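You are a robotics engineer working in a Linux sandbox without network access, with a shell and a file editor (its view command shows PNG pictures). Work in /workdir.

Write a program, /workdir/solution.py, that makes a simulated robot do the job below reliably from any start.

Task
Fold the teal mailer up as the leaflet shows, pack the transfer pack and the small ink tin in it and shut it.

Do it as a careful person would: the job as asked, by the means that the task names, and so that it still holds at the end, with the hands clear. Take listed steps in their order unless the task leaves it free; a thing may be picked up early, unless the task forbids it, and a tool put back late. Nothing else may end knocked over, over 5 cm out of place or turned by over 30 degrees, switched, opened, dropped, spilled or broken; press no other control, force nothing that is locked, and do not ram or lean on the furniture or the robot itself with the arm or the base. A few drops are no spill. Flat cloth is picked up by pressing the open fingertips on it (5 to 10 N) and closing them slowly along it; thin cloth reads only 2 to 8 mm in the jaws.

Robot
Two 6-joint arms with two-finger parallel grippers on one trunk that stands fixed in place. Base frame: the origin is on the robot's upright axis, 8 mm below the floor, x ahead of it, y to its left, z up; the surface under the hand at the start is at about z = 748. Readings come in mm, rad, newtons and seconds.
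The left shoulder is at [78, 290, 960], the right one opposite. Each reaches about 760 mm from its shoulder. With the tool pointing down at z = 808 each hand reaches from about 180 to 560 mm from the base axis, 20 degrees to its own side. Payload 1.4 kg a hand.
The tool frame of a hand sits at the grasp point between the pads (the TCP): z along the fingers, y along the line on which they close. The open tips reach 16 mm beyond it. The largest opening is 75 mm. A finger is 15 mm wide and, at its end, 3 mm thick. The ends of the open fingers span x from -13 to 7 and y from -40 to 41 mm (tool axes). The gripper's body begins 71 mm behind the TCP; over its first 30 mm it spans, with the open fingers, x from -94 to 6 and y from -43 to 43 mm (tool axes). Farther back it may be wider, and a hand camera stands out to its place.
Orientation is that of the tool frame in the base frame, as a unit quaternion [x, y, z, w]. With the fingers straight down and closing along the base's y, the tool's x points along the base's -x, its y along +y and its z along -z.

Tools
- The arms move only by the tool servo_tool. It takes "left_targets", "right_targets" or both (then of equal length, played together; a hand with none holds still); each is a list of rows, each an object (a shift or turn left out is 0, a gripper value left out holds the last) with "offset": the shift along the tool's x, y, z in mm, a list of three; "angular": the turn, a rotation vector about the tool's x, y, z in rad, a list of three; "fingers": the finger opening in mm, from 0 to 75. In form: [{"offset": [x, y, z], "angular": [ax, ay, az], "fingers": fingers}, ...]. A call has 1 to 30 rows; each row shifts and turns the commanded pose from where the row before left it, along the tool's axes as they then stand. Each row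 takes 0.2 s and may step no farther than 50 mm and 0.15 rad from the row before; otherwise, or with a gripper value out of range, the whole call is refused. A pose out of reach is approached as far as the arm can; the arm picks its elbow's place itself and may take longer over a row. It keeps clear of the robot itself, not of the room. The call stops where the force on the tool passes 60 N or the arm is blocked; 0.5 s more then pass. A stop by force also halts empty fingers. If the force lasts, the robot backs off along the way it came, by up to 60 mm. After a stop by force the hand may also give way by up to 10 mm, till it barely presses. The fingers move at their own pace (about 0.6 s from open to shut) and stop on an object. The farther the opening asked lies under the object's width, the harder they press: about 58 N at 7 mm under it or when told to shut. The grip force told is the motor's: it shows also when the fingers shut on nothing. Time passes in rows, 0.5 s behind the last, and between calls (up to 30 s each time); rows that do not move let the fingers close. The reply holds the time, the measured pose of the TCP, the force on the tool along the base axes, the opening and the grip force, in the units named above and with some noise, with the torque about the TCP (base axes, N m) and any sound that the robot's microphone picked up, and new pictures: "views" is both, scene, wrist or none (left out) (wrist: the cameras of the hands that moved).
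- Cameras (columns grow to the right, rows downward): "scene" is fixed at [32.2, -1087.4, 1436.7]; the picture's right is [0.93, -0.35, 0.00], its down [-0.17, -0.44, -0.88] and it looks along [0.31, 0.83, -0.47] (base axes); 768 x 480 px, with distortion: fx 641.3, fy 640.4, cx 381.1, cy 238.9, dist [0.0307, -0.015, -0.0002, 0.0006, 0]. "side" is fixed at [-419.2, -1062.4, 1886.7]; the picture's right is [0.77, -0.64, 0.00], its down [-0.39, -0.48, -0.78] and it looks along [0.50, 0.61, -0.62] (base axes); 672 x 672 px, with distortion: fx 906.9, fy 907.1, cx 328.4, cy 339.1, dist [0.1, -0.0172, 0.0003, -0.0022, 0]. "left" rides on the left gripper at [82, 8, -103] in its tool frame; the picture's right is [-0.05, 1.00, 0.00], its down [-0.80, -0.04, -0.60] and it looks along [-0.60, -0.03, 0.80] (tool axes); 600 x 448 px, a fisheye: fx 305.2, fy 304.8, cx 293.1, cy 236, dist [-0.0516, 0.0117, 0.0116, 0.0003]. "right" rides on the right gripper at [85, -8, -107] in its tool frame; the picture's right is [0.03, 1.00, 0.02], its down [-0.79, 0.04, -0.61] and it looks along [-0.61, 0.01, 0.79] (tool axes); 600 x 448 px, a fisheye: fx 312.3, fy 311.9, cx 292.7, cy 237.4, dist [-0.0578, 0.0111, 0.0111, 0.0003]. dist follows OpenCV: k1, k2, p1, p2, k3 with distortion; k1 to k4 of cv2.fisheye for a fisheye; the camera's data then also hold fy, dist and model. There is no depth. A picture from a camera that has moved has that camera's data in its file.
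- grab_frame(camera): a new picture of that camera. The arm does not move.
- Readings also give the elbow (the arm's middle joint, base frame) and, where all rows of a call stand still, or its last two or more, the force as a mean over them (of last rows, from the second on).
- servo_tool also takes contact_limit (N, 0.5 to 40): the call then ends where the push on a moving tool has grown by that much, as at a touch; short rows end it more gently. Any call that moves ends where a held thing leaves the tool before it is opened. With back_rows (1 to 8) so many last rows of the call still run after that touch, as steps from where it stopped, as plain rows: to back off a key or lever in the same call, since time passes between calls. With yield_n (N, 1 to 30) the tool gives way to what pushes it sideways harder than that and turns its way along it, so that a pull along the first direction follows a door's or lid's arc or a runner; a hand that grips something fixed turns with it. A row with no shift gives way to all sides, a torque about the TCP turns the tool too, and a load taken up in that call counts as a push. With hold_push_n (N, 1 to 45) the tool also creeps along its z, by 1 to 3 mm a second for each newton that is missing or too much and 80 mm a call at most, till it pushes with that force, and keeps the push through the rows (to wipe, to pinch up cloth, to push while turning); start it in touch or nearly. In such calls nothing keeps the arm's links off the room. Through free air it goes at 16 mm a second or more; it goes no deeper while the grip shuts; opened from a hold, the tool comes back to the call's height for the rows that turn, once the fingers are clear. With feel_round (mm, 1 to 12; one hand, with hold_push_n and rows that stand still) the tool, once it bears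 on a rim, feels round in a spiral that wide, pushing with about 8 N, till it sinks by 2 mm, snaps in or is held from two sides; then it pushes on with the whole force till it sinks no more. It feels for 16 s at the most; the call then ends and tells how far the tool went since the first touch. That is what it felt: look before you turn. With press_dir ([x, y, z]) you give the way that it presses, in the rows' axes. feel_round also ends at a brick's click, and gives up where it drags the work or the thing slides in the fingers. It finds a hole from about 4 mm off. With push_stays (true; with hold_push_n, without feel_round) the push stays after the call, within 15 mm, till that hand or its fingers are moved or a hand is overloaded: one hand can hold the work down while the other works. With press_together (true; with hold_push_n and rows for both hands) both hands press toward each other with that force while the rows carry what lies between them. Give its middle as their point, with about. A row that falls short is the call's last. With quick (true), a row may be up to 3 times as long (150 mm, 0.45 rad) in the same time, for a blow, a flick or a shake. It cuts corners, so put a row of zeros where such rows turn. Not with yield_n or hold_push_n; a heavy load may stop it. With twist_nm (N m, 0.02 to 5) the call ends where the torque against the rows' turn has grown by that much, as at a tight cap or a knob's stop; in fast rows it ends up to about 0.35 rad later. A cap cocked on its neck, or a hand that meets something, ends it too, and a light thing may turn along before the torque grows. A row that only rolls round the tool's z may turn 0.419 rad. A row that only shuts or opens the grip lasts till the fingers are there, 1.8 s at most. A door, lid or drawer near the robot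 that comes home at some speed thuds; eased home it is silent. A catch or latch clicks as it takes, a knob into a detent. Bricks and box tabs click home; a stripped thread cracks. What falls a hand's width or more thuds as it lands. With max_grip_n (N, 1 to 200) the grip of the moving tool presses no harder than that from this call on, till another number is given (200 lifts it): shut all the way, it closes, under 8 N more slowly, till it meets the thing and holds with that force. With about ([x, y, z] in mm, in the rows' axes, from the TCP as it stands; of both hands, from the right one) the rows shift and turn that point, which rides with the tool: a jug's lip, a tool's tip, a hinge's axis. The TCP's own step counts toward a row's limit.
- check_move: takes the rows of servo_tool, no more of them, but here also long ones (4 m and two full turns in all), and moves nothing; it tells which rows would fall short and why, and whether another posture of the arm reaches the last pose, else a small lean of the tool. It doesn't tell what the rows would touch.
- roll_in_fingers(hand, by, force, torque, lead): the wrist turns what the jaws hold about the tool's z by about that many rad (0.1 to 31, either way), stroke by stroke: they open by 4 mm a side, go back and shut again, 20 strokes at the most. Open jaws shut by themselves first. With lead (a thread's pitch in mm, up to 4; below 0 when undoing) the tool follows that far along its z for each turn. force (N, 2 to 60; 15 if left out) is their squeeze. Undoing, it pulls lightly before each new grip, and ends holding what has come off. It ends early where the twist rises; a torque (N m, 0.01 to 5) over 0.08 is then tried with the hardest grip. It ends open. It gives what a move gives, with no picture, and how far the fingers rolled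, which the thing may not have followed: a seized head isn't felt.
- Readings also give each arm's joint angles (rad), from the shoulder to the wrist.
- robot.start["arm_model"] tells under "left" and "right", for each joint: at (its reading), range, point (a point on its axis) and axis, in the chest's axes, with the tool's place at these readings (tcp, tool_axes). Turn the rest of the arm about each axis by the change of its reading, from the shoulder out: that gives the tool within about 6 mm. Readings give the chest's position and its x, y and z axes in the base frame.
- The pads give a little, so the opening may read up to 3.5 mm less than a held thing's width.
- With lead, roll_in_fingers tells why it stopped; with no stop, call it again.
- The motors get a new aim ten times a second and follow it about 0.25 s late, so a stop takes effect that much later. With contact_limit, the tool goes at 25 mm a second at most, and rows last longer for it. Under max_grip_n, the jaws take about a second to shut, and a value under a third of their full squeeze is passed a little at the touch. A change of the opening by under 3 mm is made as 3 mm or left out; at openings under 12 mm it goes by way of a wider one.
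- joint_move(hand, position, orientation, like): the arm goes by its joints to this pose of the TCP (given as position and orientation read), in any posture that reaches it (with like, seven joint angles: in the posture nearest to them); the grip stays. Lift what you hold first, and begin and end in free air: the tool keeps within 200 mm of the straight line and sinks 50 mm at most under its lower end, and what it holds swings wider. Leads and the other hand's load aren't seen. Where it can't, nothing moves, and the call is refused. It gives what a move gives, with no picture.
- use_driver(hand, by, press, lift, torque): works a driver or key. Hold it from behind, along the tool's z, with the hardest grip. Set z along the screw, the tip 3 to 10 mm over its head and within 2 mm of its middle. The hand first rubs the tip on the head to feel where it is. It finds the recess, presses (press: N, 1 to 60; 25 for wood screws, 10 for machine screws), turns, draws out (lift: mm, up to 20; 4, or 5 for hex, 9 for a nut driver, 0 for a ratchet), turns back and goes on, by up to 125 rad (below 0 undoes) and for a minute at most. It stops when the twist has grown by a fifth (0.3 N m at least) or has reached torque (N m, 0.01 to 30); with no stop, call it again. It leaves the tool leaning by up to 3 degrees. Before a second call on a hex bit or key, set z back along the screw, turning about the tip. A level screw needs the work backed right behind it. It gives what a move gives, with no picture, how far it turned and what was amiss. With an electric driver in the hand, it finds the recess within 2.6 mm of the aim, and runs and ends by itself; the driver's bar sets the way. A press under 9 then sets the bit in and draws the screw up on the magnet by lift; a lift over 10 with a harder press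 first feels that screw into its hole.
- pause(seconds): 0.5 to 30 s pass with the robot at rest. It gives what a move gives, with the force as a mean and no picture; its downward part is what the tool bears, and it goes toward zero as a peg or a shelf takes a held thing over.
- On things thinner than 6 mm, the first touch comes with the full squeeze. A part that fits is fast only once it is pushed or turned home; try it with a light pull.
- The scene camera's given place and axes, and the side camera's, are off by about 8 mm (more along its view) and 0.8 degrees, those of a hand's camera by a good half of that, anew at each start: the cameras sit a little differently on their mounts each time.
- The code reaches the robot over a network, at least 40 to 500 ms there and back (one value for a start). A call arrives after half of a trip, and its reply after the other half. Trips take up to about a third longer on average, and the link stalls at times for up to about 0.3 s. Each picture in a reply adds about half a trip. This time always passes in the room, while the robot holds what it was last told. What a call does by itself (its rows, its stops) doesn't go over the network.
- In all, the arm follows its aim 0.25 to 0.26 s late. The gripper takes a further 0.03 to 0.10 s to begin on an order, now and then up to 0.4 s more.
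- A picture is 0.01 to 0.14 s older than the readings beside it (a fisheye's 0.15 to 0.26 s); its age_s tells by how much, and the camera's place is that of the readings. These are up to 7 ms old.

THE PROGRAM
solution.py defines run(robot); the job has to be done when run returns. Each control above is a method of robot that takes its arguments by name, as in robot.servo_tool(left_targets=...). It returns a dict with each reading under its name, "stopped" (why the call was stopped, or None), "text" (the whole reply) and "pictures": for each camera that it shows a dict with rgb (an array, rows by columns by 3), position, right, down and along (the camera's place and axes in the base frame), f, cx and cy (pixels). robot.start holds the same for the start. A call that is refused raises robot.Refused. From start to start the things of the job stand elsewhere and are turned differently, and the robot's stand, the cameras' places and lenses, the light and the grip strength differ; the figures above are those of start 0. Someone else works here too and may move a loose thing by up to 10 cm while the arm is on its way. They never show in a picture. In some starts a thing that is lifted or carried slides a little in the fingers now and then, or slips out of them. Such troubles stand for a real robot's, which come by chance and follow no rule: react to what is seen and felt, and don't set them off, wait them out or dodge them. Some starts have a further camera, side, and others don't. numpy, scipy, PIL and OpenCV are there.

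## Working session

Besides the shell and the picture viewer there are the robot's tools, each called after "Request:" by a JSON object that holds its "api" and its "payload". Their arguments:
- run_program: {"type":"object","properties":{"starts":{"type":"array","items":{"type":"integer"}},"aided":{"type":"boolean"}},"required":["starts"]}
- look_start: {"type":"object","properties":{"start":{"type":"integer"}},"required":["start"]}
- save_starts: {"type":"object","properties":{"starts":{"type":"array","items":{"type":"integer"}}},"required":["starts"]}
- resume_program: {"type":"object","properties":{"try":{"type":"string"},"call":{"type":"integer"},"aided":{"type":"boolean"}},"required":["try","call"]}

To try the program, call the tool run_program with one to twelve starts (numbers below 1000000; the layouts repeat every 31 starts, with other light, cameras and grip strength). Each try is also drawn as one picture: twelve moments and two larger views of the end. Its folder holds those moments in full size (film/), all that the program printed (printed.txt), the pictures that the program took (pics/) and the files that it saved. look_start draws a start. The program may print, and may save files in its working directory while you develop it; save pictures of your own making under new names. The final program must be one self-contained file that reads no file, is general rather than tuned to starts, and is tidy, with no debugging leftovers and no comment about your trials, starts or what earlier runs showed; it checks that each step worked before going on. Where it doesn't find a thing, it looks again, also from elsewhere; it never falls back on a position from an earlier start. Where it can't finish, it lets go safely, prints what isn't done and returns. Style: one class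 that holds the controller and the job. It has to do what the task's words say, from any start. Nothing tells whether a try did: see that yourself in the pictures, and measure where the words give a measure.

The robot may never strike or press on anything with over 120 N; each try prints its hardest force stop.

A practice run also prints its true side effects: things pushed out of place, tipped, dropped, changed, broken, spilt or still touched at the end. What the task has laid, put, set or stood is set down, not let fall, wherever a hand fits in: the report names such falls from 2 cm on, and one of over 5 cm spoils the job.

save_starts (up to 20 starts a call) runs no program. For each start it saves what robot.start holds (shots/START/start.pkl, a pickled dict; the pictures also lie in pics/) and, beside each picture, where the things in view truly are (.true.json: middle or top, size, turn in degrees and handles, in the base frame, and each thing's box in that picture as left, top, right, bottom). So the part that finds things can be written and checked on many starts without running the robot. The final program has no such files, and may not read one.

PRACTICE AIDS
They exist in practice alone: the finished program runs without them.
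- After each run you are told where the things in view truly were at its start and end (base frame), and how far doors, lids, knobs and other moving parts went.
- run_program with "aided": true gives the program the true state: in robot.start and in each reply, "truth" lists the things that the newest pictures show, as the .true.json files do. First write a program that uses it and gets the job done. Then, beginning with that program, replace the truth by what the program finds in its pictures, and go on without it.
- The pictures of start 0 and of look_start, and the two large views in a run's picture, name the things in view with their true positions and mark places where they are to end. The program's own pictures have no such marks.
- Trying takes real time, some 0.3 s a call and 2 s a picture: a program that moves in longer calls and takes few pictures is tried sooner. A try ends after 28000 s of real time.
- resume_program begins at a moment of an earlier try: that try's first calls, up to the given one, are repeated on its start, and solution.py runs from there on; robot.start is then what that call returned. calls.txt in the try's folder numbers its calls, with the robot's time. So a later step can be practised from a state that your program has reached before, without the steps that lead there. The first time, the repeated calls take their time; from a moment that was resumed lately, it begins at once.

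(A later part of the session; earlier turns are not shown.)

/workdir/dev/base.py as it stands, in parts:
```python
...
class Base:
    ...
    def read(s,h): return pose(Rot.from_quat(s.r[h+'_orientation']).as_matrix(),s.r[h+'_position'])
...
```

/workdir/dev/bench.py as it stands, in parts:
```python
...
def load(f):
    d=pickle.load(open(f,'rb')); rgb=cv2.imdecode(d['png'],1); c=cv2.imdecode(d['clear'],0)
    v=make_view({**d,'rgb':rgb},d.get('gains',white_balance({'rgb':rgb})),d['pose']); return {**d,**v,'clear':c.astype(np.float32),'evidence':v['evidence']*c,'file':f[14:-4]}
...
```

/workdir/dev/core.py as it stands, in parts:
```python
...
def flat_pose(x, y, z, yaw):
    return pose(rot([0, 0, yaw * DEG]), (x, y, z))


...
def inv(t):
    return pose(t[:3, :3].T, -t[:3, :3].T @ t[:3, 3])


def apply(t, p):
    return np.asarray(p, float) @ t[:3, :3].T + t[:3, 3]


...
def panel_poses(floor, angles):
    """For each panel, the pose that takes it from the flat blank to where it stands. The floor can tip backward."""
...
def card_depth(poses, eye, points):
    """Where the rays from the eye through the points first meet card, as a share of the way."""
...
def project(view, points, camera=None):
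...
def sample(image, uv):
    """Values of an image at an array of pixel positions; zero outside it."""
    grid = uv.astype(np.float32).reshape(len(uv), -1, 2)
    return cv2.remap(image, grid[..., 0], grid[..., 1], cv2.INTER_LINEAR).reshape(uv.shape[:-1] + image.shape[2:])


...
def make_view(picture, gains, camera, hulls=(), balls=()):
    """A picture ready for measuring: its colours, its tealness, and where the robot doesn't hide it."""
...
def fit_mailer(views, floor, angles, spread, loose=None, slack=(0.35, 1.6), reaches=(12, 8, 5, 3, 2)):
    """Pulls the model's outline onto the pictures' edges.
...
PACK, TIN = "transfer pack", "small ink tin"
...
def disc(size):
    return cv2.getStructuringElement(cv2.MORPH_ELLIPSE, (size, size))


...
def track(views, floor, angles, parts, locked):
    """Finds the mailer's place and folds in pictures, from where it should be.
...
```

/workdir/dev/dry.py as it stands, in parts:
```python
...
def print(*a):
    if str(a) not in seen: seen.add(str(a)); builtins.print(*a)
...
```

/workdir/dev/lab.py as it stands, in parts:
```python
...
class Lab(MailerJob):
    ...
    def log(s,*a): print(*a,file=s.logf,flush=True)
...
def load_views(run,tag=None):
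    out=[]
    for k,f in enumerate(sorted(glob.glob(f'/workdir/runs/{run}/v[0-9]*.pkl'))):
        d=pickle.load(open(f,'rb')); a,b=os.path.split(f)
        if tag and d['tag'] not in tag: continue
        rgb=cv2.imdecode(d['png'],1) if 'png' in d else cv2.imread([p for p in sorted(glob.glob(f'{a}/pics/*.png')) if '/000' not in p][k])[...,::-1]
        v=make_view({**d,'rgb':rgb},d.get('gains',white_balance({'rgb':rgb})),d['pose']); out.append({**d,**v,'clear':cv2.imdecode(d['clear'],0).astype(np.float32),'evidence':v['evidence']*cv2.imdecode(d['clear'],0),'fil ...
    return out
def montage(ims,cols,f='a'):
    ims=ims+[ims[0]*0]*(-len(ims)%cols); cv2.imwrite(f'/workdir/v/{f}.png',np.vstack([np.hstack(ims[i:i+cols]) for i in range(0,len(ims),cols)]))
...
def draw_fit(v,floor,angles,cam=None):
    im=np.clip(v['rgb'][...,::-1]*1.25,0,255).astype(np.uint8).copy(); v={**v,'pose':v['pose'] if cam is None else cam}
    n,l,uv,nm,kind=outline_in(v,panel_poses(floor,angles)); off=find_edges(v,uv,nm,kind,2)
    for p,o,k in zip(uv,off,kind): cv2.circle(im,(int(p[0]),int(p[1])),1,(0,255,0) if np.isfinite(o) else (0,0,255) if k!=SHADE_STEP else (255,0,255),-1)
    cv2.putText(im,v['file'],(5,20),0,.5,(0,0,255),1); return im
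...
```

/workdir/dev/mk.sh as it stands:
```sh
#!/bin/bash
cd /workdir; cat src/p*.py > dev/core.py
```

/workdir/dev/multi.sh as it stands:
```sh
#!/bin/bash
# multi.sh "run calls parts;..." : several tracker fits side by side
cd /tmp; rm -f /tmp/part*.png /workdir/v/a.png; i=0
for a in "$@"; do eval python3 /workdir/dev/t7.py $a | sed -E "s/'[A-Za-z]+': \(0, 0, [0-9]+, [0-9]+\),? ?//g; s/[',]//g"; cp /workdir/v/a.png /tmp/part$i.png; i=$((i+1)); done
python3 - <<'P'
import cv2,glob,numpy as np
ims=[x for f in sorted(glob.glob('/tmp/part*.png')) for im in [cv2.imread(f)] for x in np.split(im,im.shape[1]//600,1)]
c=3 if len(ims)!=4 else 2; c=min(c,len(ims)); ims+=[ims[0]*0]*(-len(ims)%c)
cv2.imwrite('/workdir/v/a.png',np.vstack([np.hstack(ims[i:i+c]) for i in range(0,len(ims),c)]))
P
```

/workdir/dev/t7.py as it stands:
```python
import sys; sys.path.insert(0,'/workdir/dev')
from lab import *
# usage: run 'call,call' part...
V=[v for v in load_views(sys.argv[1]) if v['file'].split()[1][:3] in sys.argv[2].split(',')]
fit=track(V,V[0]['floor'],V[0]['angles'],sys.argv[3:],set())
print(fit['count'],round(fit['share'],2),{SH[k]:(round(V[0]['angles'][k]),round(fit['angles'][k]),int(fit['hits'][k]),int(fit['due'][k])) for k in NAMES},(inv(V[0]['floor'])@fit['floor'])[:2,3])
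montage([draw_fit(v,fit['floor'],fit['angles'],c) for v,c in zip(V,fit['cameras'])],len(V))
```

Request:
{"api": "run_program", "payload": {"starts": [31,32,64,35,36,70], "aided": true}}

```text
start 31: the program ran to its end; ended at 1096 s after 580 calls; force stops 0; side effects: none; picture: runs/143_start31/film.png
truly, at the start (base frame, mm): teal mailer middle [518.0, 23.0, 749.0], turned 156.0 degrees; transfer pack middle [505.0, 322.0, 757.0], turned 151.0 degrees; teal mailer inside top [517.0, 19.0, 751.0], turned 156.0 degrees; small ink tin middle [297.0, -306.0, 757.0], turned -26.0 degrees; teal mailer right inner wall middle [332.0, 105.0, 749.0], turned to 0.0 degrees (shut 90.0, open 0.0); teal mailer right wall top middle [363.0, 92.0, 749.0], turned to 0.0 degrees (shut 90.0, open 0.0); teal mailer right outer wall middle [395.0, 77.0, 749.0], turned to 0.0 degrees (shut 90.0, open 0.0); teal mailer right front ear middle [439.0, 158.0, 749.0], turned to -0.0 degrees (shut 90.0, open 0.0); teal mailer right back ear middle [365.0, -10.0, 749.0], turned to 0.0 degrees (shut 90.0, open 0.0); teal mailer right lid wing middle [338.0, -100.0, 749.0], turned to 0.0 degrees (shut 90.0, open 0.0); teal mailer lid middle [444.0, -146.0, 749.0], turned to -0.0 degrees (shut 90.0, open 0.0); teal mailer front wall middle [556.0, 108.0, 749.0], turned to 0.0 degrees (shut 90.0, open 0.0); teal mailer tuck flap middle [409.0, -226.0, 749.0], turned to -0.0 degrees (shut 90.0, open 0.0); teal mailer back wall middle [481.0, -62.0, 749.0], turned to -0.0 degrees (shut 90.0, open 0.0); teal mailer left lid wing middle [549.0, -193.0, 749.0], turned to 0.0 degrees (shut 90.0, open 0.0); teal mailer left back ear middle [598.0, -112.0, 749.0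], turned to 0.0 degrees (shut 90.0, open 0.0)
truly, at the end (base frame, mm): teal mailer middle [430.0, -16.0, 749.0], turned -91.0 degrees; transfer pack middle [429.0, 13.0, 760.0], turned 89.0 degrees; teal mailer inside top [434.0, -16.0, 751.0], turned -91.0 degrees; small ink tin middle [427.0, -74.0, 760.0], turned 62.0 degrees; teal mailer right wall top middle [429.0, -116.0, 812.0], turned to 88.1 degrees (shut 90.0, open 0.0); teal mailer left wall top middle [432.0, 84.0, 812.0], turned to 89.0 degrees (shut 90.0, open 0.0); teal mailer right front ear middle [394.0, -116.0, 780.0], turned to 89.5 degrees (shut 90.0, open 0.0); teal mailer right outer wall middle [429.0, -120.0, 781.0], turned to 89.6 degrees (shut 90.0, open 0.0); teal mailer right lid wing middle [430.0, -109.0, 786.0], turned to 89.1 degrees (shut 90.0, open 0.0); teal mailer right inner wall middle [429.0, -113.0, 781.0], turned to 91.2 degrees (shut 90.0, open 0.0); teal mailer left front ear middle [398.0, 84.0, 780.0], turned to 89.5 degrees (shut 90.0, open 0.0); teal mailer left outer wall middle [432.0, 87.0, 781.0], turned to 89.6 degrees (shut 90.0, open 0.0); teal mailer left lid wing middle [432.0, 76.0, 786.0], turned to 89.1 degrees (shut 90.0, open 0.0); teal mailer left inner wall middle [432.0, 80.0, 781.0], turned to 90.4 degrees (shut 90.0, open 0.0); teal mailer right back ear middle [462.0, -117.0, 779.0], turned to 89.6 degrees (shut 90.0, open 0.0); teal mailer left back ear middle [465.0, 83.0, 779.0], turned to 89.6 degrees (shut 90.0, open 0.0)
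truly, parts that move: teal mailer right inner wall turns from 90 (shut) to 0 (open) degrees: 0 at the start, 0 to 116.5 on the way, 91.2 at the end; teal mailer right wall top turns from 90 (shut) to 0 (open) degrees: 0 at the start, 0 to 89.3 on the way, 88.1 at the end; teal mailer right outer wall turns from 90 (shut) to 0 (open) degrees: 0 at the start, 0 to 90.4 on the way, 89.6 at the end; teal mailer right front ear turns from 90 (shut) to 0 (open) degrees: -0 at the start, -78.9 to 161.7 on the way, 89.5 at the end; teal mailer right back ear turns from 90 (shut) to 0 (open) degrees: 0 at the start, 0 to 172 on the way, 89.6 at the end; teal mailer right lid wing turns from 90 (shut) to 0 (open) degrees: 0 at the start, 0 to 172 on the way, 89.1 at the end; teal mailer lid turns from 90 (shut) to 0 (open) degrees: -0 at the start, -40.9 to 91.5 on the way, 91.5 at the end; teal mailer front wall turns from 90 (shut) to 0 (open) degrees: 0 at the start, 0 to 161.9 on the way, 89.3 at the end
The mailer is folded, packed and shut.

start 32: the program ran to its end; ended at 881 s after 517 calls; force stops 0; side effects: none; picture: runs/143_start32/film.png
truly, at the start (base frame, mm): teal mailer middle [438.0, 12.0, 742.0], turned -17.0 degrees; transfer pack middle [320.0, 368.0, 749.0], turned -56.0 degrees; teal mailer inside top [440.0, 15.0, 744.0], turned -17.0 degrees; small ink tin middle [298.0, -359.0, 750.0], turned -142.0 degrees; teal mailer left front ear middle [289.0, -38.0, 742.0], turned to -0.0 degrees (shut 90.0, open 0.0); teal mailer front wall middle [411.0, -77.0, 742.0], turned to 0.0 degrees (shut 90.0, open 0.0); teal mailer left back ear middle [344.0, 137.0, 742.0], turned to 0.0 degrees (shut 90.0, open 0.0); teal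 mailer left outer wall middle [310.0, 52.0, 742.0], turned to 0.0 degrees (shut 90.0, open 0.0); teal mailer left wall top middle [276.0, 62.0, 742.0], turned to 0.0 degrees (shut 90.0, open 0.0); teal mailer left inner wall middle [244.0, 73.0, 742.0], turned to 0.0 degrees (shut 90.0, open 0.0); teal mailer left lid wing middle [384.0, 223.0, 742.0], turned to 0.0 degrees (shut 90.0, open 0.0); teal mailer back wall middle [466.0, 100.0, 742.0], turned to -0.0 degrees (shut 90.0, open 0.0); teal mailer right front ear middle [532.0, -114.0, 742.0], turned to -0.0 degrees (shut 90.0, open 0.0); teal mailer lid middle [494.0, 188.0, 742.0], turned to -0.0 degrees (shut 90.0, open 0.0); teal mailer right outer wall middle [567.0, -29.0, 742.0], turned to 0.0 degrees (shut 90.0, open 0.0); teal mailer tuck flap middle [520.0, 271.0, 742.0], turned to -0.0 degrees (shut 90.0, open 0.0)
truly, at the end (base frame, mm): teal mailer middle [429.0, 0.0, 742.0], turned -85.0 degrees; transfer pack middle [424.0, 30.0, 752.0], turned -85.0 degrees; teal mailer inside top [433.0, 0.0, 744.0], turned -85.0 degrees; small ink tin middle [434.0, -51.0, 753.0], turned -32.0 degrees; teal mailer left wall top middle [420.0, 100.0, 806.0], turned to 89.1 degrees (shut 90.0, open 0.0); teal mailer right wall top middle [437.0, -100.0, 805.0], turned to 91.1 degrees (shut 90.0, open 0.0); teal mailer right front ear middle [403.0, -103.0, 773.0], turned to 89.5 degrees (shut 90.0, open 0.0); teal mailer left front ear middle [386.0, 97.0, 773.0], turned to 89.5 degrees (shut 90.0, open 0.0); teal mailer left outer wall middle [420.0, 103.0, 774.0], turned to 89.6 degrees (shut 90.0, open 0.0); teal mailer right outer wall middle [437.0, -103.0, 774.0], turned to 89.6 degrees (shut 90.0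, open 0.0); teal mailer right lid wing middle [437.0, -92.0, 780.0], turned to 90.4 degrees (shut 90.0, open 0.0); teal mailer left lid wing middle [421.0, 90.0, 780.0], turned to 94.3 degrees (shut 90.0, open 0.0); teal mailer right inner wall middle [437.0, -96.0, 774.0], turned to 88.3 degrees (shut 90.0, open 0.0); teal mailer left inner wall middle [421.0, 96.0, 775.0], turned to 90.3 degrees (shut 90.0, open 0.0); teal mailer left back ear middle [454.0, 102.0, 772.0], turned to 89.6 degrees (shut 90.0, open 0.0); teal mailer right back ear middle [470.0, -97.0, 772.0], turned to 89.6 degrees (shut 90.0, open 0.0)
truly, parts that move: teal mailer left front ear turns from 90 (shut) to 0 (open) degrees: -0 at the start, -73.7 to 161.2 on the way, 89.5 at the end; teal mailer front wall turns from 90 (shut) to 0 (open) degrees: 0 at the start, 0 to 159.8 on the way, 89.3 at the end; teal mailer left back ear turns from 90 (shut) to 0 (open) degrees: 0 at the start, 0 to 172 on the way, 89.6 at the end; teal mailer left outer wall turns from 90 (shut) to 0 (open) degrees: 0 at the start, 0 to 90.4 on the way, 89.6 at the end; teal mailer left wall top turns from 90 (shut) to 0 (open) degrees: 0 at the start, 0 to 98.5 on the way, 89.1 at the end; teal mailer left inner wall turns from 90 (shut) to 0 (open) degrees: 0 at the start, 0 to 110.5 on the way, 90.3 at the end; teal mailer left lid wing turns from 90 (shut) to 0 (open) degrees: 0 at the start, 0 to 172 on the way, 94.3 at the end; teal mailer back wall turns from 90 (shut) to 0 (open) degrees: -0 at the start, -0 to 91.1 on the way, 91.1 at the end
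The mailer is folded, packed and shut.

start 64: the program ran to its end; ended at 902 s after 515 calls; force stops 0; side effects: none; picture: runs/143_start64/film.png
truly, at the start (base frame, mm): teal mailer middle [375.0, 119.0, 737.0], turned -89.0 degrees; transfer pack middle [340.0, 450.0, 744.0], turned -62.0 degrees; teal mailer inside top [379.0, 119.0, 739.0], turned -89.0 degrees; small ink tin middle [487.0, -132.0, 745.0], turned -13.0 degrees; teal mailer left front ear middle [282.0, 245.0, 737.0], turned to -0.0 degrees (shut 90.0, open 0.0); teal mailer left wall top middle [373.0, 289.0, 737.0], turned to 0.0 degrees (shut 90.0, open 0.0); teal mailer left outer wall middle [373.0, 254.0, 737.0], turned to 0.0 degrees (shut 90.0, open 0.0); teal mailer left inner wall middle [372.0, 323.0, 737.0], turned to 0.0 degrees (shut 90.0, open 0.0); teal mailer front wall middle [282.0, 118.0, 737.0], turned to 0.0 degrees (shut 90.0, open 0.0); teal mailer left back ear middle [465.0, 248.0, 737.0], turned to 0.0 degrees (shut 90.0, open 0.0); teal mailer back wall middle [468.0, 120.0, 737.0], turned to -0.0 degrees (shut 90.0, open 0.0); teal mailer right inner wall middle [378.0, -85.0, 737.0], turned to 0.0 degrees (shut 90.0, open 0.0); teal mailer left lid wing middle [559.0, 237.0, 737.0], turned to 0.0 degrees (shut 90.0, open 0.0); teal mailer right front ear middle [285.0, -10.0, 737.0], turned to -0.0 degrees (shut 90.0, open 0.0); teal mailer right wall top middle [377.0, -51.0, 737.0], turned to 0.0 degrees (shut 90.0, open 0.0); teal mailer right outer wall middle [377.0, -16.0, 737.0], turned to 0.0 degrees (shut 90.0, open 0.0)
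truly, at the end (base frame, mm): teal mailer middle [423.0, -1.0, 737.0], turned -89.0 degrees; transfer pack middle [419.0, 28.0, 747.0], turned -89.0 degrees; teal mailer inside top [427.0, -1.0, 739.0], turned -89.0 degrees; small ink tin middle [425.0, -54.0, 748.0], turned 55.0 degrees; teal mailer left wall top middle [421.0, 99.0, 800.0], turned to 89.9 degrees (shut 90.0, open 0.0); teal mailer right wall top middle [425.0, -102.0, 800.0], turned to 89.0 degrees (shut 90.0, open 0.0); teal mailer left front ear middle [386.0, 98.0, 768.0], turned to 89.5 degrees (shut 90.0, open 0.0); teal mailer right front ear middle [391.0, -102.0, 768.0], turned to 89.5 degrees (shut 90.0, open 0.0); teal mailer left outer wall middle [421.0, 102.0, 769.0], turned to 89.6 degrees (shut 90.0, open 0.0); teal mailer left lid wing middle [421.0, 89.0, 775.0], turned to 94.9 degrees (shut 90.0, open 0.0); teal mailer left inner wall middle [421.0, 95.0, 769.0], turned to 89.4 degrees (shut 90.0, open 0.0); teal mailer right outer wall middle [425.0, -105.0, 769.0], turned to 89.6 degrees (shut 90.0, open 0.0); teal mailer right lid wing middle [425.0, -94.0, 774.0], turned to 89.4 degrees (shut 90.0, open 0.0); teal mailer right inner wall middle [425.0, -98.0, 769.0], turned to 90.4 degrees (shut 90.0, open 0.0); teal mailer left back ear middle [454.0, 99.0, 767.0], turned to 89.6 degrees (shut 90.0, open 0.0); teal mailer right back ear middle [458.0, -101.0, 767.0], turned to 89.6 degrees (shut 90.0, open 0.0)
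truly, parts that move: teal mailer left front ear turns from 90 (shut) to 0 (open) degrees: -0 at the start, -73.5 to 161.1 on the way, 89.5 at the end; teal mailer left wall top turns from 90 (shut) to 0 (open) degrees: 0 at the start, 0 to 98.9 on the way, 89.9 at the end; teal mailer left outer wall turns from 90 (shut) to 0 (open) degrees: 0 at the start, 0 to 90.4 on the way, 89.6 at the end; teal mailer left inner wall turns from 90 (shut) to 0 (open) degrees: 0 at the start, 0 to 109.9 on the way, 89.4 at the end; teal mailer front wall turns from 90 (shut) to 0 (open) degrees: 0 at the start, 0 to 159.7 on the way, 89.2 at the end; teal mailer left back ear turns from 90 (shut) to 0 (open) degrees: 0 at the start, 0 to 172 on the way, 89.6 at the end; teal mailer back wall turns from 90 (shut) to 0 (open) degrees: -0 at the start, -0 to 92.2 on the way, 91.2 at the end; teal mailer right inner wall turns from 90 (shut) to 0 (open) degrees: 0 at the start, 0 to 119.8 on the way, 90.4 at the end
The mailer is folded, packed and shut.

start 35: the program ran to its end; ended at 895 s after 527 calls; force stops 0; side effects: none; picture: runs/143_start35/film.png
truly, at the start (base frame, mm): teal mailer middle [416.0, 43.0, 743.0], turned -126.0 degrees; transfer pack middle [372.0, 454.0, 751.0], turned 76.0 degrees; teal mailer inside top [419.0, 40.0, 744.0], turned -126.0 degrees; small ink tin middle [420.0, -245.0, 751.0], turned 98.0 degrees; teal mailer left front ear middle [415.0, 200.0, 743.0], turned to -0.0 degrees (shut 90.0, open 0.0); teal mailer front wall middle [340.0, 97.0, 743.0], turned to 0.0 degrees (shut 90.0, open 0.0); teal mailer right front ear middle [267.0, -7.0, 743.0], turned to -0.0 degrees (shut 90.0, open 0.0);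 teal mailer right wall top middle [317.0, -95.0, 743.0], turned to 0.0 degrees (shut 90.0, open 0.0); teal mailer right inner wall middle [297.0, -123.0, 743.0], turned to 0.0 degrees (shut 90.0, open 0.0); teal mailer right outer wall middle [337.0, -67.0, 743.0], turned to 0.0 degrees (shut 90.0, open 0.0); teal mailer left outer wall middle [494.0, 152.0, 743.0], turned to 0.0 degrees (shut 90.0, open 0.0); teal mailer left wall top middle [515.0, 181.0, 743.0], turned to 0.0 degrees (shut 90.0, open 0.0); teal mailer left inner wall middle [535.0, 209.0, 743.0], turned to 0.0 degrees (shut 90.0, open 0.0); teal mailer right back ear middle [416.0, -114.0, 743.0], turned to 0.0 degrees (shut 90.0, open 0.0); teal mailer left back ear middle [564.0, 93.0, 743.0], turned to 0.0 degrees (shut 90.0, open 0.0); teal mailer back wall middle [491.0, -12.0, 743.0], turned to -0.0 degrees (shut 90.0, open 0.0)
truly, at the end (base frame, mm): teal mailer middle [419.0, -7.0, 743.0], turned -91.0 degrees; transfer pack middle [418.0, 26.0, 754.0], turned -92.0 degrees; teal mailer inside top [423.0, -7.0, 744.0], turned -91.0 degrees; small ink tin middle [416.0, -61.0, 754.0], turned 177.0 degrees; teal mailer right wall top middle [417.0, -107.0, 806.0], turned to 88.0 degrees (shut 90.0, open 0.0); teal mailer left wall top middle [422.0, 94.0, 806.0], turned to 88.8 degrees (shut 90.0, open 0.0); teal mailer right front ear middle [383.0, -106.0, 773.0], turned to 89.5 degrees (shut 90.0, open 0.0); teal mailer left front ear middle [387.0, 94.0, 773.0], turned to 89.5 degrees (shut 90.0, open 0.0); teal mailer right outer wall middle [417.0, -110.0, 774.0], turned to 89.6 degrees (shut 90.0, open 0.0); teal mailer right lid wing middle [418.0, -99.0, 780.0], turned to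 89.1 degrees (shut 90.0, open 0.0); teal mailer right inner wall middle [417.0, -103.0, 775.0], turned to 91.3 degrees (shut 90.0, open 0.0); teal mailer left outer wall middle [422.0, 97.0, 774.0], turned to 89.6 degrees (shut 90.0, open 0.0); teal mailer left lid wing middle [422.0, 84.0, 780.0], turned to 92.8 degrees (shut 90.0, open 0.0); teal mailer left inner wall middle [422.0, 90.0, 775.0], turned to 90.5 degrees (shut 90.0, open 0.0); teal mailer right back ear middle [451.0, -107.0, 772.0], turned to 89.6 degrees (shut 90.0, open 0.0); teal mailer left back ear middle [455.0, 93.0, 772.0], turned to 89.6 degrees (shut 90.0, open 0.0)
truly, parts that move: teal mailer left front ear turns from 90 (shut) to 0 (open) degrees: -0 at the start, -78.9 to 161.6 on the way, 89.5 at the end; teal mailer front wall turns from 90 (shut) to 0 (open) degrees: 0 at the start, 0 to 162 on the way, 89.2 at the end; teal mailer right front ear turns from 90 (shut) to 0 (open) degrees: -0 at the start, -78.9 to 161.8 on the way, 89.5 at the end; teal mailer right wall top turns from 90 (shut) to 0 (open) degrees: 0 at the start, 0 to 88.1 on the way, 88 at the end; teal mailer right inner wall turns from 90 (shut) to 0 (open) degrees: 0 at the start, 0 to 117.8 on the way, 91.3 at the end; teal mailer right outer wall turns from 90 (shut) to 0 (open) degrees: 0 at the start, 0 to 90.4 on the way, 89.6 at the end; teal mailer left outer wall turns from 90 (shut) to 0 (open) degrees: 0 at the start, 0 to 90.4 on the way, 89.6 at the end; teal mailer left wall top turns from 90 (shut) to 0 (open) degrees: 0 at the start, 0 to 98.8 on the way, 88.8 at the end
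The mailer is folded, packed and shut.

start 36: the program ran to its end; ended at 1003 s after 525 calls; force stops 0; side effects: none; picture: runs/143_start36/film.png
truly, at the start (base frame, mm): teal mailer middle [382.0, 22.0, 749.0], turned -63.0 degrees; transfer pack middle [348.0, 388.0, 756.0], turned -78.0 degrees; teal mailer inside top [386.0, 23.0, 751.0], turned -63.0 degrees; small ink tin middle [290.0, -232.0, 757.0], turned 47.0 degrees; teal mailer left inner wall middle [290.0, 204.0, 749.0], turned to 0.0 degrees (shut 90.0, open 0.0); teal mailer front wall middle [300.0, -20.0, 749.0], turned to 0.0 degrees (shut 90.0, open 0.0); teal mailer left wall top middle [306.0, 173.0, 749.0], turned to 0.0 degrees (shut 90.0, open 0.0); teal mailer left outer wall middle [322.0, 142.0, 749.0], turned to 0.0 degrees (shut 90.0, open 0.0); teal mailer left back ear middle [407.0, 177.0, 749.0], turned to 0.0 degrees (shut 90.0, open 0.0); teal mailer right front ear middle [358.0, -133.0, 749.0], turned to -0.0 degrees (shut 90.0, open 0.0); teal mailer left front ear middle [243.0, 94.0, 749.0], turned to -0.0 degrees (shut 90.0, open 0.0); teal mailer left lid wing middle [496.0, 208.0, 749.0], turned to 0.0 degrees (shut 90.0, open 0.0); teal mailer right outer wall middle [443.0, -99.0, 749.0], turned to 0.0 degrees (shut 90.0, open 0.0); teal mailer back wall middle [466.0, 64.0, 749.0], turned to -0.0 degrees (shut 90.0, open 0.0); teal mailer right wall top middle [459.0, -130.0, 749.0], turned to 0.0 degrees (shut 90.0, open 0.0); teal mailer right inner wall middle [474.0, -161.0, 749.0], turned to 0.0 degrees (shut 90.0, open 0.0)
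truly, at the end (base frame, mm): teal mailer middle [417.0, -4.0, 749.0], turned -92.0 degrees; transfer pack middle [414.0, 27.0, 759.0], turned -92.0 degrees; teal mailer inside top [421.0, -4.0, 751.0], turned -92.0 degrees; small ink tin middle [411.0, -58.0, 760.0], turned 116.0 degrees; teal mailer left wall top middle [420.0, 96.0, 812.0], turned to 88.1 degrees (shut 90.0, open 0.0); teal mailer right wall top middle [413.0, -104.0, 812.0], turned to 89.5 degrees (shut 90.0, open 0.0); teal mailer left front ear middle [386.0, 98.0, 780.0], turned to 89.5 degrees (shut 90.0, open 0.0); teal mailer right front ear middle [379.0, -103.0, 780.0], turned to 89.5 degrees (shut 90.0, open 0.0); teal mailer left outer wall middle [421.0, 100.0, 781.0], turned to 89.6 degrees (shut 90.0, open 0.0); teal mailer left lid wing middle [420.0, 89.0, 786.0], turned to 89.1 degrees (shut 90.0, open 0.0); teal mailer right outer wall middle [413.0, -107.0, 781.0], turned to 89.6 degrees (shut 90.0, open 0.0); teal mailer left inner wall middle [420.0, 93.0, 781.0], turned to 91.3 degrees (shut 90.0, open 0.0); teal mailer right lid wing middle [414.0, -96.0, 786.0], turned to 89.1 degrees (shut 90.0, open 0.0); teal mailer right inner wall middle [413.0, -100.0, 781.0], turned to 89.8 degrees (shut 90.0, open 0.0); teal mailer left back ear middle [454.0, 95.0, 779.0], turned to 89.6 degrees (shut 90.0, open 0.0); teal mailer right back ear middle [447.0, -105.0, 779.0], turned to 89.6 degrees (shut 90.0, open 0.0)
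truly, parts that move: teal mailer left inner wall turns from 90 (shut) to 0 (open) degrees: 0 at the start, 0 to 113.4 on the way, 91.3 at the end; teal mailer front wall turns from 90 (shut) to 0 (open) degrees: 0 at the start, 0 to 161.9 on the way, 89.2 at the end; teal mailer left wall top turns from 90 (shut) to 0 (open) degrees: 0 at the start, 0 to 97.7 on the way, 88.1 at the end; teal mailer left outer wall turns from 90 (shut) to 0 (open) degrees: 0 at the start, 0 to 90.4 on the way, 89.6 at the end; teal mailer left back ear turns from 90 (shut) to 0 (open) degrees: 0 at the start, 0 to 172 on the way, 89.6 at the end; teal mailer right front ear turns from 90 (shut) to 0 (open) degrees: -0 at the start, -78.9 to 161.2 on the way, 89.5 at the end; teal mailer left front ear turns from 90 (shut) to 0 (open) degrees: -0 at the start, -78.9 to 161.4 on the way, 89.5 at the end; teal mailer left lid wing turns from 90 (shut) to 0 (open) degrees: 0 at the start, 0 to 172 on the way, 89.1 at the end
The mailer is folded, packed and shut.

start 70: the program ran to its end; ended at 1122 s after 528 calls; force stops 0; side effects: none; picture: runs/143_start70/film.png
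truly, at the start (base frame, mm): teal mailer middle [378.0, -43.0, 740.0], turned -82.0 degrees; transfer pack middle [332.0, 269.0, 748.0], turned -17.0 degrees; teal mailer inside top [382.0, -43.0, 742.0], turned -82.0 degrees; small ink tin middle [333.0, -390.0, 749.0], turned 147.0 degrees; teal mailer left wall top middle [356.0, 125.0, 740.0], turned to 0.0 degrees (shut 90.0, open 0.0); teal mailer left inner wall middle [352.0, 159.0, 740.0], turned to 0.0 degrees (shut 90.0, open 0.0); teal mailer left outer wall middle [361.0, 90.0, 740.0], turned to 0.0 degrees (shut 90.0, open 0.0); teal mailer left front ear middle [271.0, 71.0, 740.0], turned to -0.0 degrees (shut 90.0, open 0.0); teal mailer left back ear middle [453.0, 95.0, 740.0], turned to 0.0 degrees (shut 90.0, open 0.0); teal mailer right front ear middle [304.0, -182.0, 740.0], turned to -0.0 degrees (shut 90.0, open 0.0); teal mailer front wall middle [286.0, -56.0, 740.0], turned to 0.0 degrees (shut 90.0, open 0.0); teal mailer right wall top middle [401.0, -212.0, 740.0], turned to 0.0 degrees (shut 90.0, open 0.0); teal mailer right inner wall middle [405.0, -246.0, 740.0], turned to 0.0 degrees (shut 90.0, open 0.0); teal mailer right outer wall middle [396.0, -177.0, 740.0], turned to 0.0 degrees (shut 90.0, open 0.0); teal mailer back wall middle [471.0, -31.0, 740.0], turned to -0.0 degrees (shut 90.0, open 0.0); teal mailer left lid wing middle [547.0, 95.0, 740.0], turned to 0.0 degrees (shut 90.0, open 0.0)
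truly, at the end (base frame, mm): teal mailer middle [418.0, 4.0, 740.0], turned -93.0 degrees; transfer pack middle [416.0, 33.0, 751.0], turned -93.0 degrees; teal mailer inside top [422.0, 4.0, 742.0], turned -93.0 degrees; small ink tin middle [413.0, -51.0, 752.0], turned -106.0 degrees; teal mailer left wall top middle [422.0, 104.0, 804.0], turned to 88.1 degrees (shut 90.0, open 0.0); teal mailer right wall top middle [413.0, -96.0, 804.0], turned to 89.1 degrees (shut 90.0, open 0.0); teal mailer left front ear middle [388.0, 106.0, 771.0], turned to 89.5 degrees (shut 90.0, open 0.0); teal mailer right front ear middle [379.0, -94.0, 771.0], turned to 89.5 degrees (shut 90.0, open 0.0); teal mailer left outer wall middle [422.0, 108.0, 772.0], turned to 89.6 degrees (shut 90.0, open 0.0); teal mailer right outer wall middle [413.0, -99.0, 772.0], turned to 89.6 degrees (shut 90.0, open 0.0); teal mailer left lid wing middle [422.0, 94.0, 778.0], turned to 95.2 degrees (shut 90.0, open 0.0); teal mailer left inner wall middle [422.0, 101.0, 773.0], turned to 91.2 degrees (shut 90.0, open 0.0); teal mailer right lid wing middle [414.0, -88.0, 778.0], turned to 89.1 degrees (shut 90.0, open 0.0); teal mailer right inner wall middle [413.0, -92.0, 773.0], turned to 90.3 degrees (shut 90.0, open 0.0); teal mailer left back ear middle [456.0, 103.0, 770.0], turned to 89.6 degrees (shut 90.0, open 0.0); teal mailer right back ear middle [446.0, -97.0, 770.0], turned to 89.6 degrees (shut 90.0, open 0.0)
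truly, parts that move: teal mailer left wall top turns from 90 (shut) to 0 (open) degrees: 0 at the start, 0 to 96.4 on the way, 88.1 at the end; teal mailer left inner wall turns from 90 (shut) to 0 (open) degrees: 0 at the start, 0 to 114.5 on the way, 91.2 at the end; teal mailer left outer wall turns from 90 (shut) to 0 (open) degrees: 0 at the start, 0 to 90.4 on the way, 89.6 at the end; teal mailer left front ear turns from 90 (shut) to 0 (open) degrees: -0 at the start, -78.9 to 161.7 on the way, 89.5 at the end; teal mailer left back ear turns from 90 (shut) to 0 (open) degrees: 0 at the start, 0 to 172 on the way, 89.6 at the end; teal mailer right front ear turns from 90 (shut) to 0 (open) degrees: -0 at the start, -78.9 to 162.5 on the way, 89.5 at the end; teal mailer front wall turns from 90 (shut) to 0 (open) degrees: 0 at the start, 0 to 162 on the way, 89.2 at the end; teal mailer right wall top turns from 90 (shut) to 0 (open) degrees: 0 at the start, 0 to 90.2 on the way, 89.1 at the end
The mailer is folded, packed and shut.
```

```bash
cd /workdir; ./T 6
```

```text
## 143_start31 set_aside =[507 27]156 set_aside =[507 27]156 slide6>[415 -31]-174 =[409 -30]-174 slide20>[400 0]-90 =[401 0]-91 @469>bring_back @551>shut L @559>shut L @567>shut L 
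## 143_start32 slide18>[400 0]-90 =[400 0]-89 @134>crease R wing 
## 143_start35 set_aside =[413 44]-126 slide20>[400 0]-90 =[395 3]-90 tabs@30 @379>bring_back 
## 143_start36 set_aside =[368 28]-63 slide18>[396 0]-90 =[402 0]-88 tabs@30 @438>bring_back 
## 143_start64 set_aside =[359 122]-89 slide20>[396 0]-90 =[396 2]-91 
## 143_start70 set_aside =[370 -42]-82 slide20>[400 0]-90 =[401 3]-92 @166>lift_front R 
```

```bash
cd /workdir; grep -A40 ">> shut" runs/143_start31/log.txt | cut -c1-150; cd /tmp; cat > h.py <<'EOF'
import sys; sys.path.insert(0,'/workdir/dev')
from lab import *
for r in sorted(glob.glob('/workdir/runs/1[34]*')):
    o=[]
    for f in sorted(glob.glob(r+'/c[0-9]*.pkl'),key=lambda f:int(f.split('/c')[-1][:-4])):
        d=pickle.load(open(f,'rb'))
        if d['angles']['lid']>60: o.append(f"{d['calls']}:{d['angles']['lid']:.1f}/{d['angles']['tuck']:.0f}")
    if o: print(r[-11:],*o,end='; ')
EOF
python3 h.py; /workdir/dev/multi.sh "143_start31 550,551 lid" 
```

```text
>> shut left
shut 540 lid=4 tuck=64 | box[0 3] yaw0   
attempt 551  | box[1 2] yaw0   
>> shut left
attempt 559  | box[1 1] yaw-0   
>> shut left
attempt 567  | box[0 1] yaw-0   
>> shut left
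attempt 575  | box[0 2] yaw0   
132_start16 604:94.1/88; 132_start17 523:95.4/89; 132_start18 538:94.2/88; 132_start22 519:95.6/89; 135_start24 535:95.5/89; 135_start28 518:95.2/89; 137_start26 539:91.7/90; 139_start12 579:95.2/89; 139_start20 651:93.5/89; 139_start37 511:93.8/89; 139_start41 552:92.8/84; 141_start37 545:96.4/89; 143_start31 551:84.9/88 559:85.0/88 567:85.0/88 575:94.6/89; 143_start32 512:95.7/89; 143_start35 522:94.9/89; 143_start36 520:94.8/100; 143_start64 510:95.7/88; 143_start70 523:93.7/90; 437 0.93 {B: (90 94 1 1) F: (90 91 92 104) lid: (90 83 140 147) tuck: (90 91 76 82) Lbe: (90 90 0 0) Lfe: (90 90 6 6) Lo: (90 93 35 38) Lt: (90 90 23 23) Li: (90 90 1 1) Lw: (87 87 0 0) Rbe: (90 90 0 0) Rfe: (90 90 5 5) Ro: (90 93 32 38) Rt: (90 90 23 23) Ri: (90 90 1 1) Rw: (89 89 0 0)} [-3.3 -1.1]
```

```bash
cd /tmp; cat > h.py <<'EOF'
import sys; sys.path.insert(0,'/workdir/dev')
from lab import *
ims=[]
for r,c in(('143_start31',551),('143_start32',512)):
    d=pickle.load(open(f'/workdir/runs/{r}/c{c}.pkl','rb')); V=[v for v in load_views(r) if int(v['file'].split()[1][:3]) in(c-1,c)]
    for lid in(80,85,90,95):
        f=fit_mailer(V,d['floor'],{**d['angles'],'lid':lid,'tuck':89},(6,6,1e-3,3),{},reaches=(8,5,3,2,2)); print(r,lid,f['count'],round(f['share'],2),{k:(f['hits'][k],f['due'][k]) for k in('lid','tuck','front')})
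    f=track(V,d['floor'],{**d['angles'],'lid':90,'tuck':90},['lid'],d['locked']); print(f['angles']['lid'])
    for v,cam in zip(V,f['cameras']): ims.append(cv2.resize(draw_fit(v,f['floor'],f['angles'],cam)[30:290,100:500],None,fx=2,fy=2))
montage(ims,2)
EOF
python3 h.py
```

```text
143_start31 80 356 0.87 {'lid': (np.int64(86), np.int64(115)), 'tuck': (np.int64(75), np.int64(83)), 'front': (np.int64(87), np.int64(96))}
143_start31 85 390 0.92 {'lid': (np.int64(93), np.int64(106)), 'tuck': (np.int64(69), np.int64(76)), 'front': (np.int64(96), np.int64(105))}
143_start31 90 339 0.8 {'lid': (np.int64(70), np.int64(133)), 'tuck': (np.int64(5), np.int64(10)), 'front': (np.int64(127), np.int64(136))}
143_start31 95 324 0.96 {'lid': (np.int64(68), np.int64(69)), 'tuck': (np.int64(4), np.int64(4)), 'front': (np.int64(111), np.int64(120))}
95.29791909599435
143_start32 80 288 0.83 {'lid': (np.int64(76), np.int64(115)), 'tuck': (np.int64(75), np.int64(85)), 'front': (np.int64(22), np.int64(32))}
143_start32 85 346 0.91 {'lid': (np.int64(83), np.int64(95)), 'tuck': (np.int64(66), np.int64(72)), 'front': (np.int64(65), np.int64(77))}
143_start32 90 289 0.81 {'lid': (np.int64(67), np.int64(118)), 'tuck': (np.int64(5), np.int64(10)), 'front': (np.int64(77), np.int64(83))}
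143_start32 95 276 0.95 {'lid': (np.int64(59), np.int64(60)), 'tuck': (np.int64(2), np.int64(3)), 'front': (np.int64(70), np.int64(82))}
95.54880518770246
```

View /workdir/v/a.png

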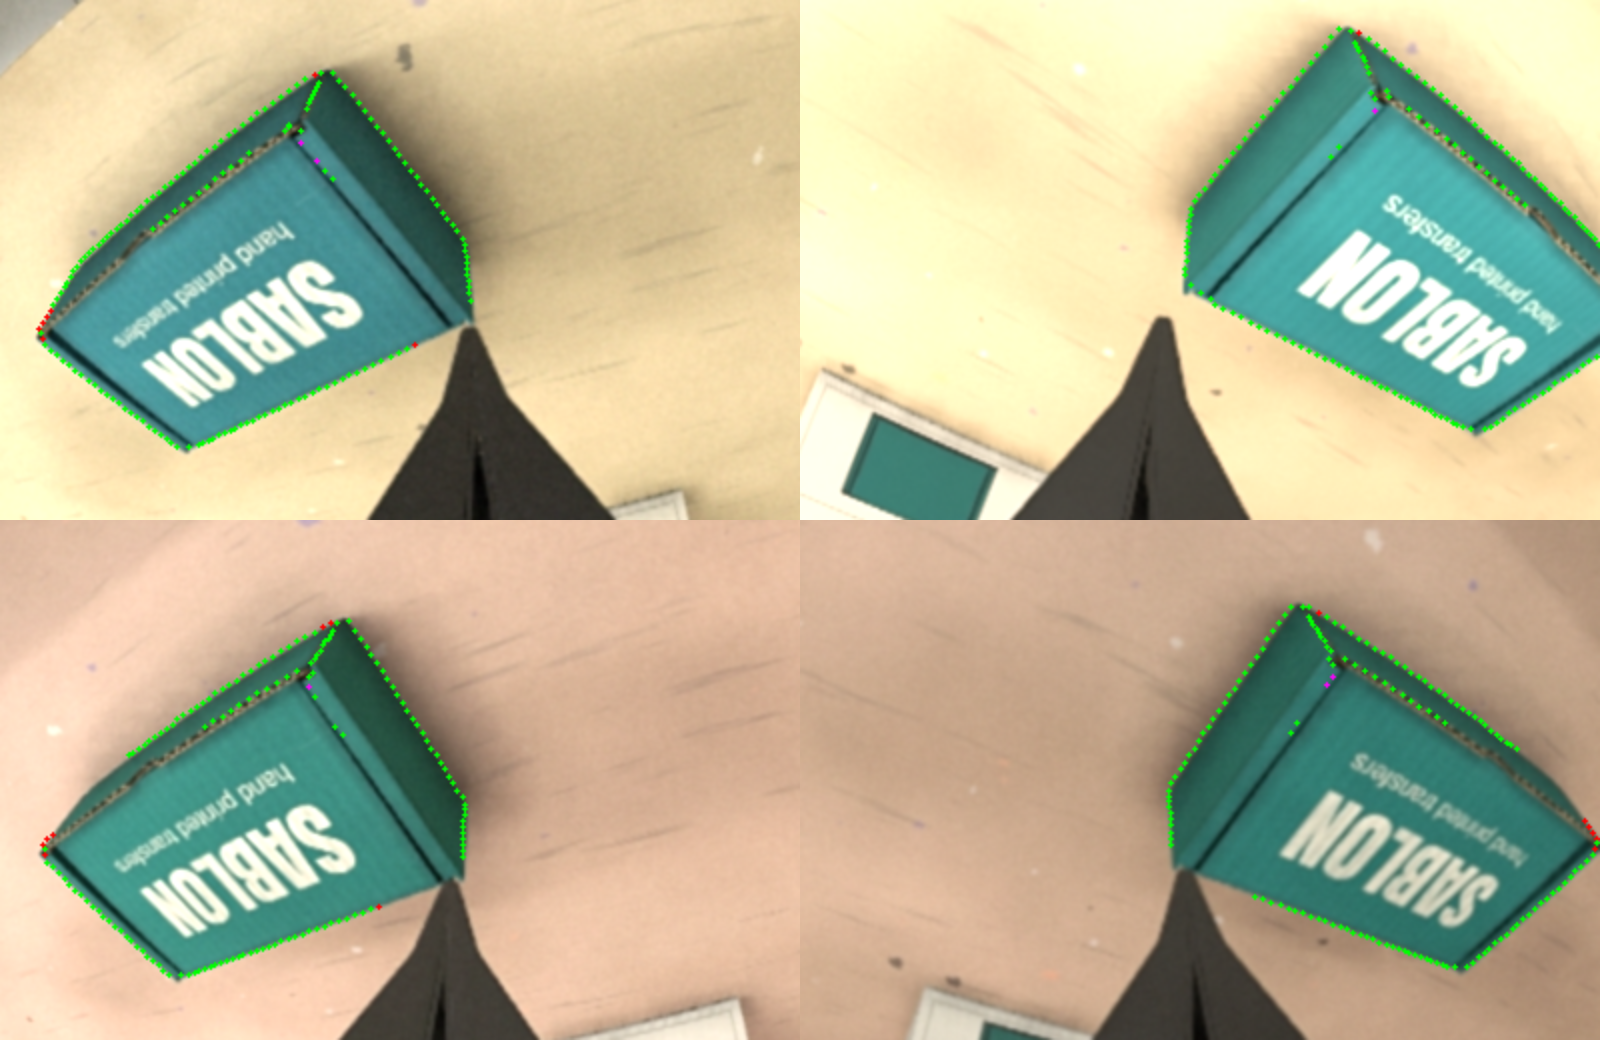

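```bash
cd /tmp; cat > h.py <<'EOF'
import sys; sys.path.insert(0,'/workdir/dev')
from lab import *
ims=[]
for r in sorted(glob.glob('/workdir/runs/1[34]*')):
    L=open(r+'/log.txt').read() if os.path.exists(r+'/log.txt') else ''
    m=re.findall(r'put_in small ink tin\n(?:[^>].*\n)*?attempt (\d+).*\nfilled \d+ (.*)',L)
    if not m: continue
    c=int(m[-1][0]); r=r[14:]; d=pickle.load(open(f'/workdir/runs/{r}/c{c}.pkl','rb'))
    V=[]
    for f in glob.glob(f'/workdir/runs/{r}/v{c-1:03d}*')+glob.glob(f'/workdir/runs/{r}/v{c:03d}*'):
        e=pickle.load(open(f,'rb')); v=make_view({**e,'rgb':cv2.imdecode(e['png'],1)},e['gains'],e['pose']); cl=cv2.imdecode(e['clear'],0).astype(np.float32); V.append({**v,'clear':cl,'evidence':v['evidence']*cl})
    G=np.mgrid[-93:94:2,-54:55:2,17:18].reshape(3,-1).T; P=apply(d['floor'],G); poses=panel_poses(d['floor'],d['angles']); vs=[]
    for v in V:
        eye=v['pose'][:3,3]; shown=(card_depth(poses,eye,P)>1).reshape(94,55).astype(np.uint8); shown=cv2.erode(shown,disc(7))
        vs.append(shown*sample(v['evidence'],project(v,P)).reshape(94,55))
    votes=sum(vs); M=cv2.morphologyEx((votes<-.5).astype(np.uint8),cv2.MORPH_OPEN,disc(7),borderValue=0); x=G[M.ravel()>0]
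    T=d['truth']; tr=[apply(inv(flat_pose(*T['teal mailer']['centre'],T['teal mailer']['yaw'])),T[k]['centre'])[0]+sg*T[k]['size'][0]/2 for k,sg in((PACK,-1),(TIN,1))]
    print(r[4:],x[:,0].min(),x[:,0].max(),np.round(tr),end='; ')
    ims.append(cv2.resize(np.dstack([vs[0].T*100+128,vs[1].T*100+128,M.T*255]).astype(np.uint8),None,fx=3,fy=3,interpolation=0))
montage(ims,5)
EOF
python3 h.py
```

```text
start16 -83 79 [-76.  79.]; start17 -89 83 [-83.  84.]; start18 -85 85 [-78.  82.]; start22 -69 85 [-78.  84.]; start24 -79 87 [-74.  85.]; start28 -87 87 [-82.  84.]; start26 -83 85 [-79.  82.]; start12 -89 83 [-83.  83.]; start20 -89 87 [-84.  84.]; start37 -87 81 [-81.  85.]; start41 -81 83 [-78.  82.]; start31 -87 87 [-80.  85.]; start32 -83 79 [-82.  76.]; start35 -89 85 [-84.  80.]; start36 -81 83 [-78.  82.]; start64 -83 85 [-81.  81.]; start70 -85 85 [-79.  84.]; 
```

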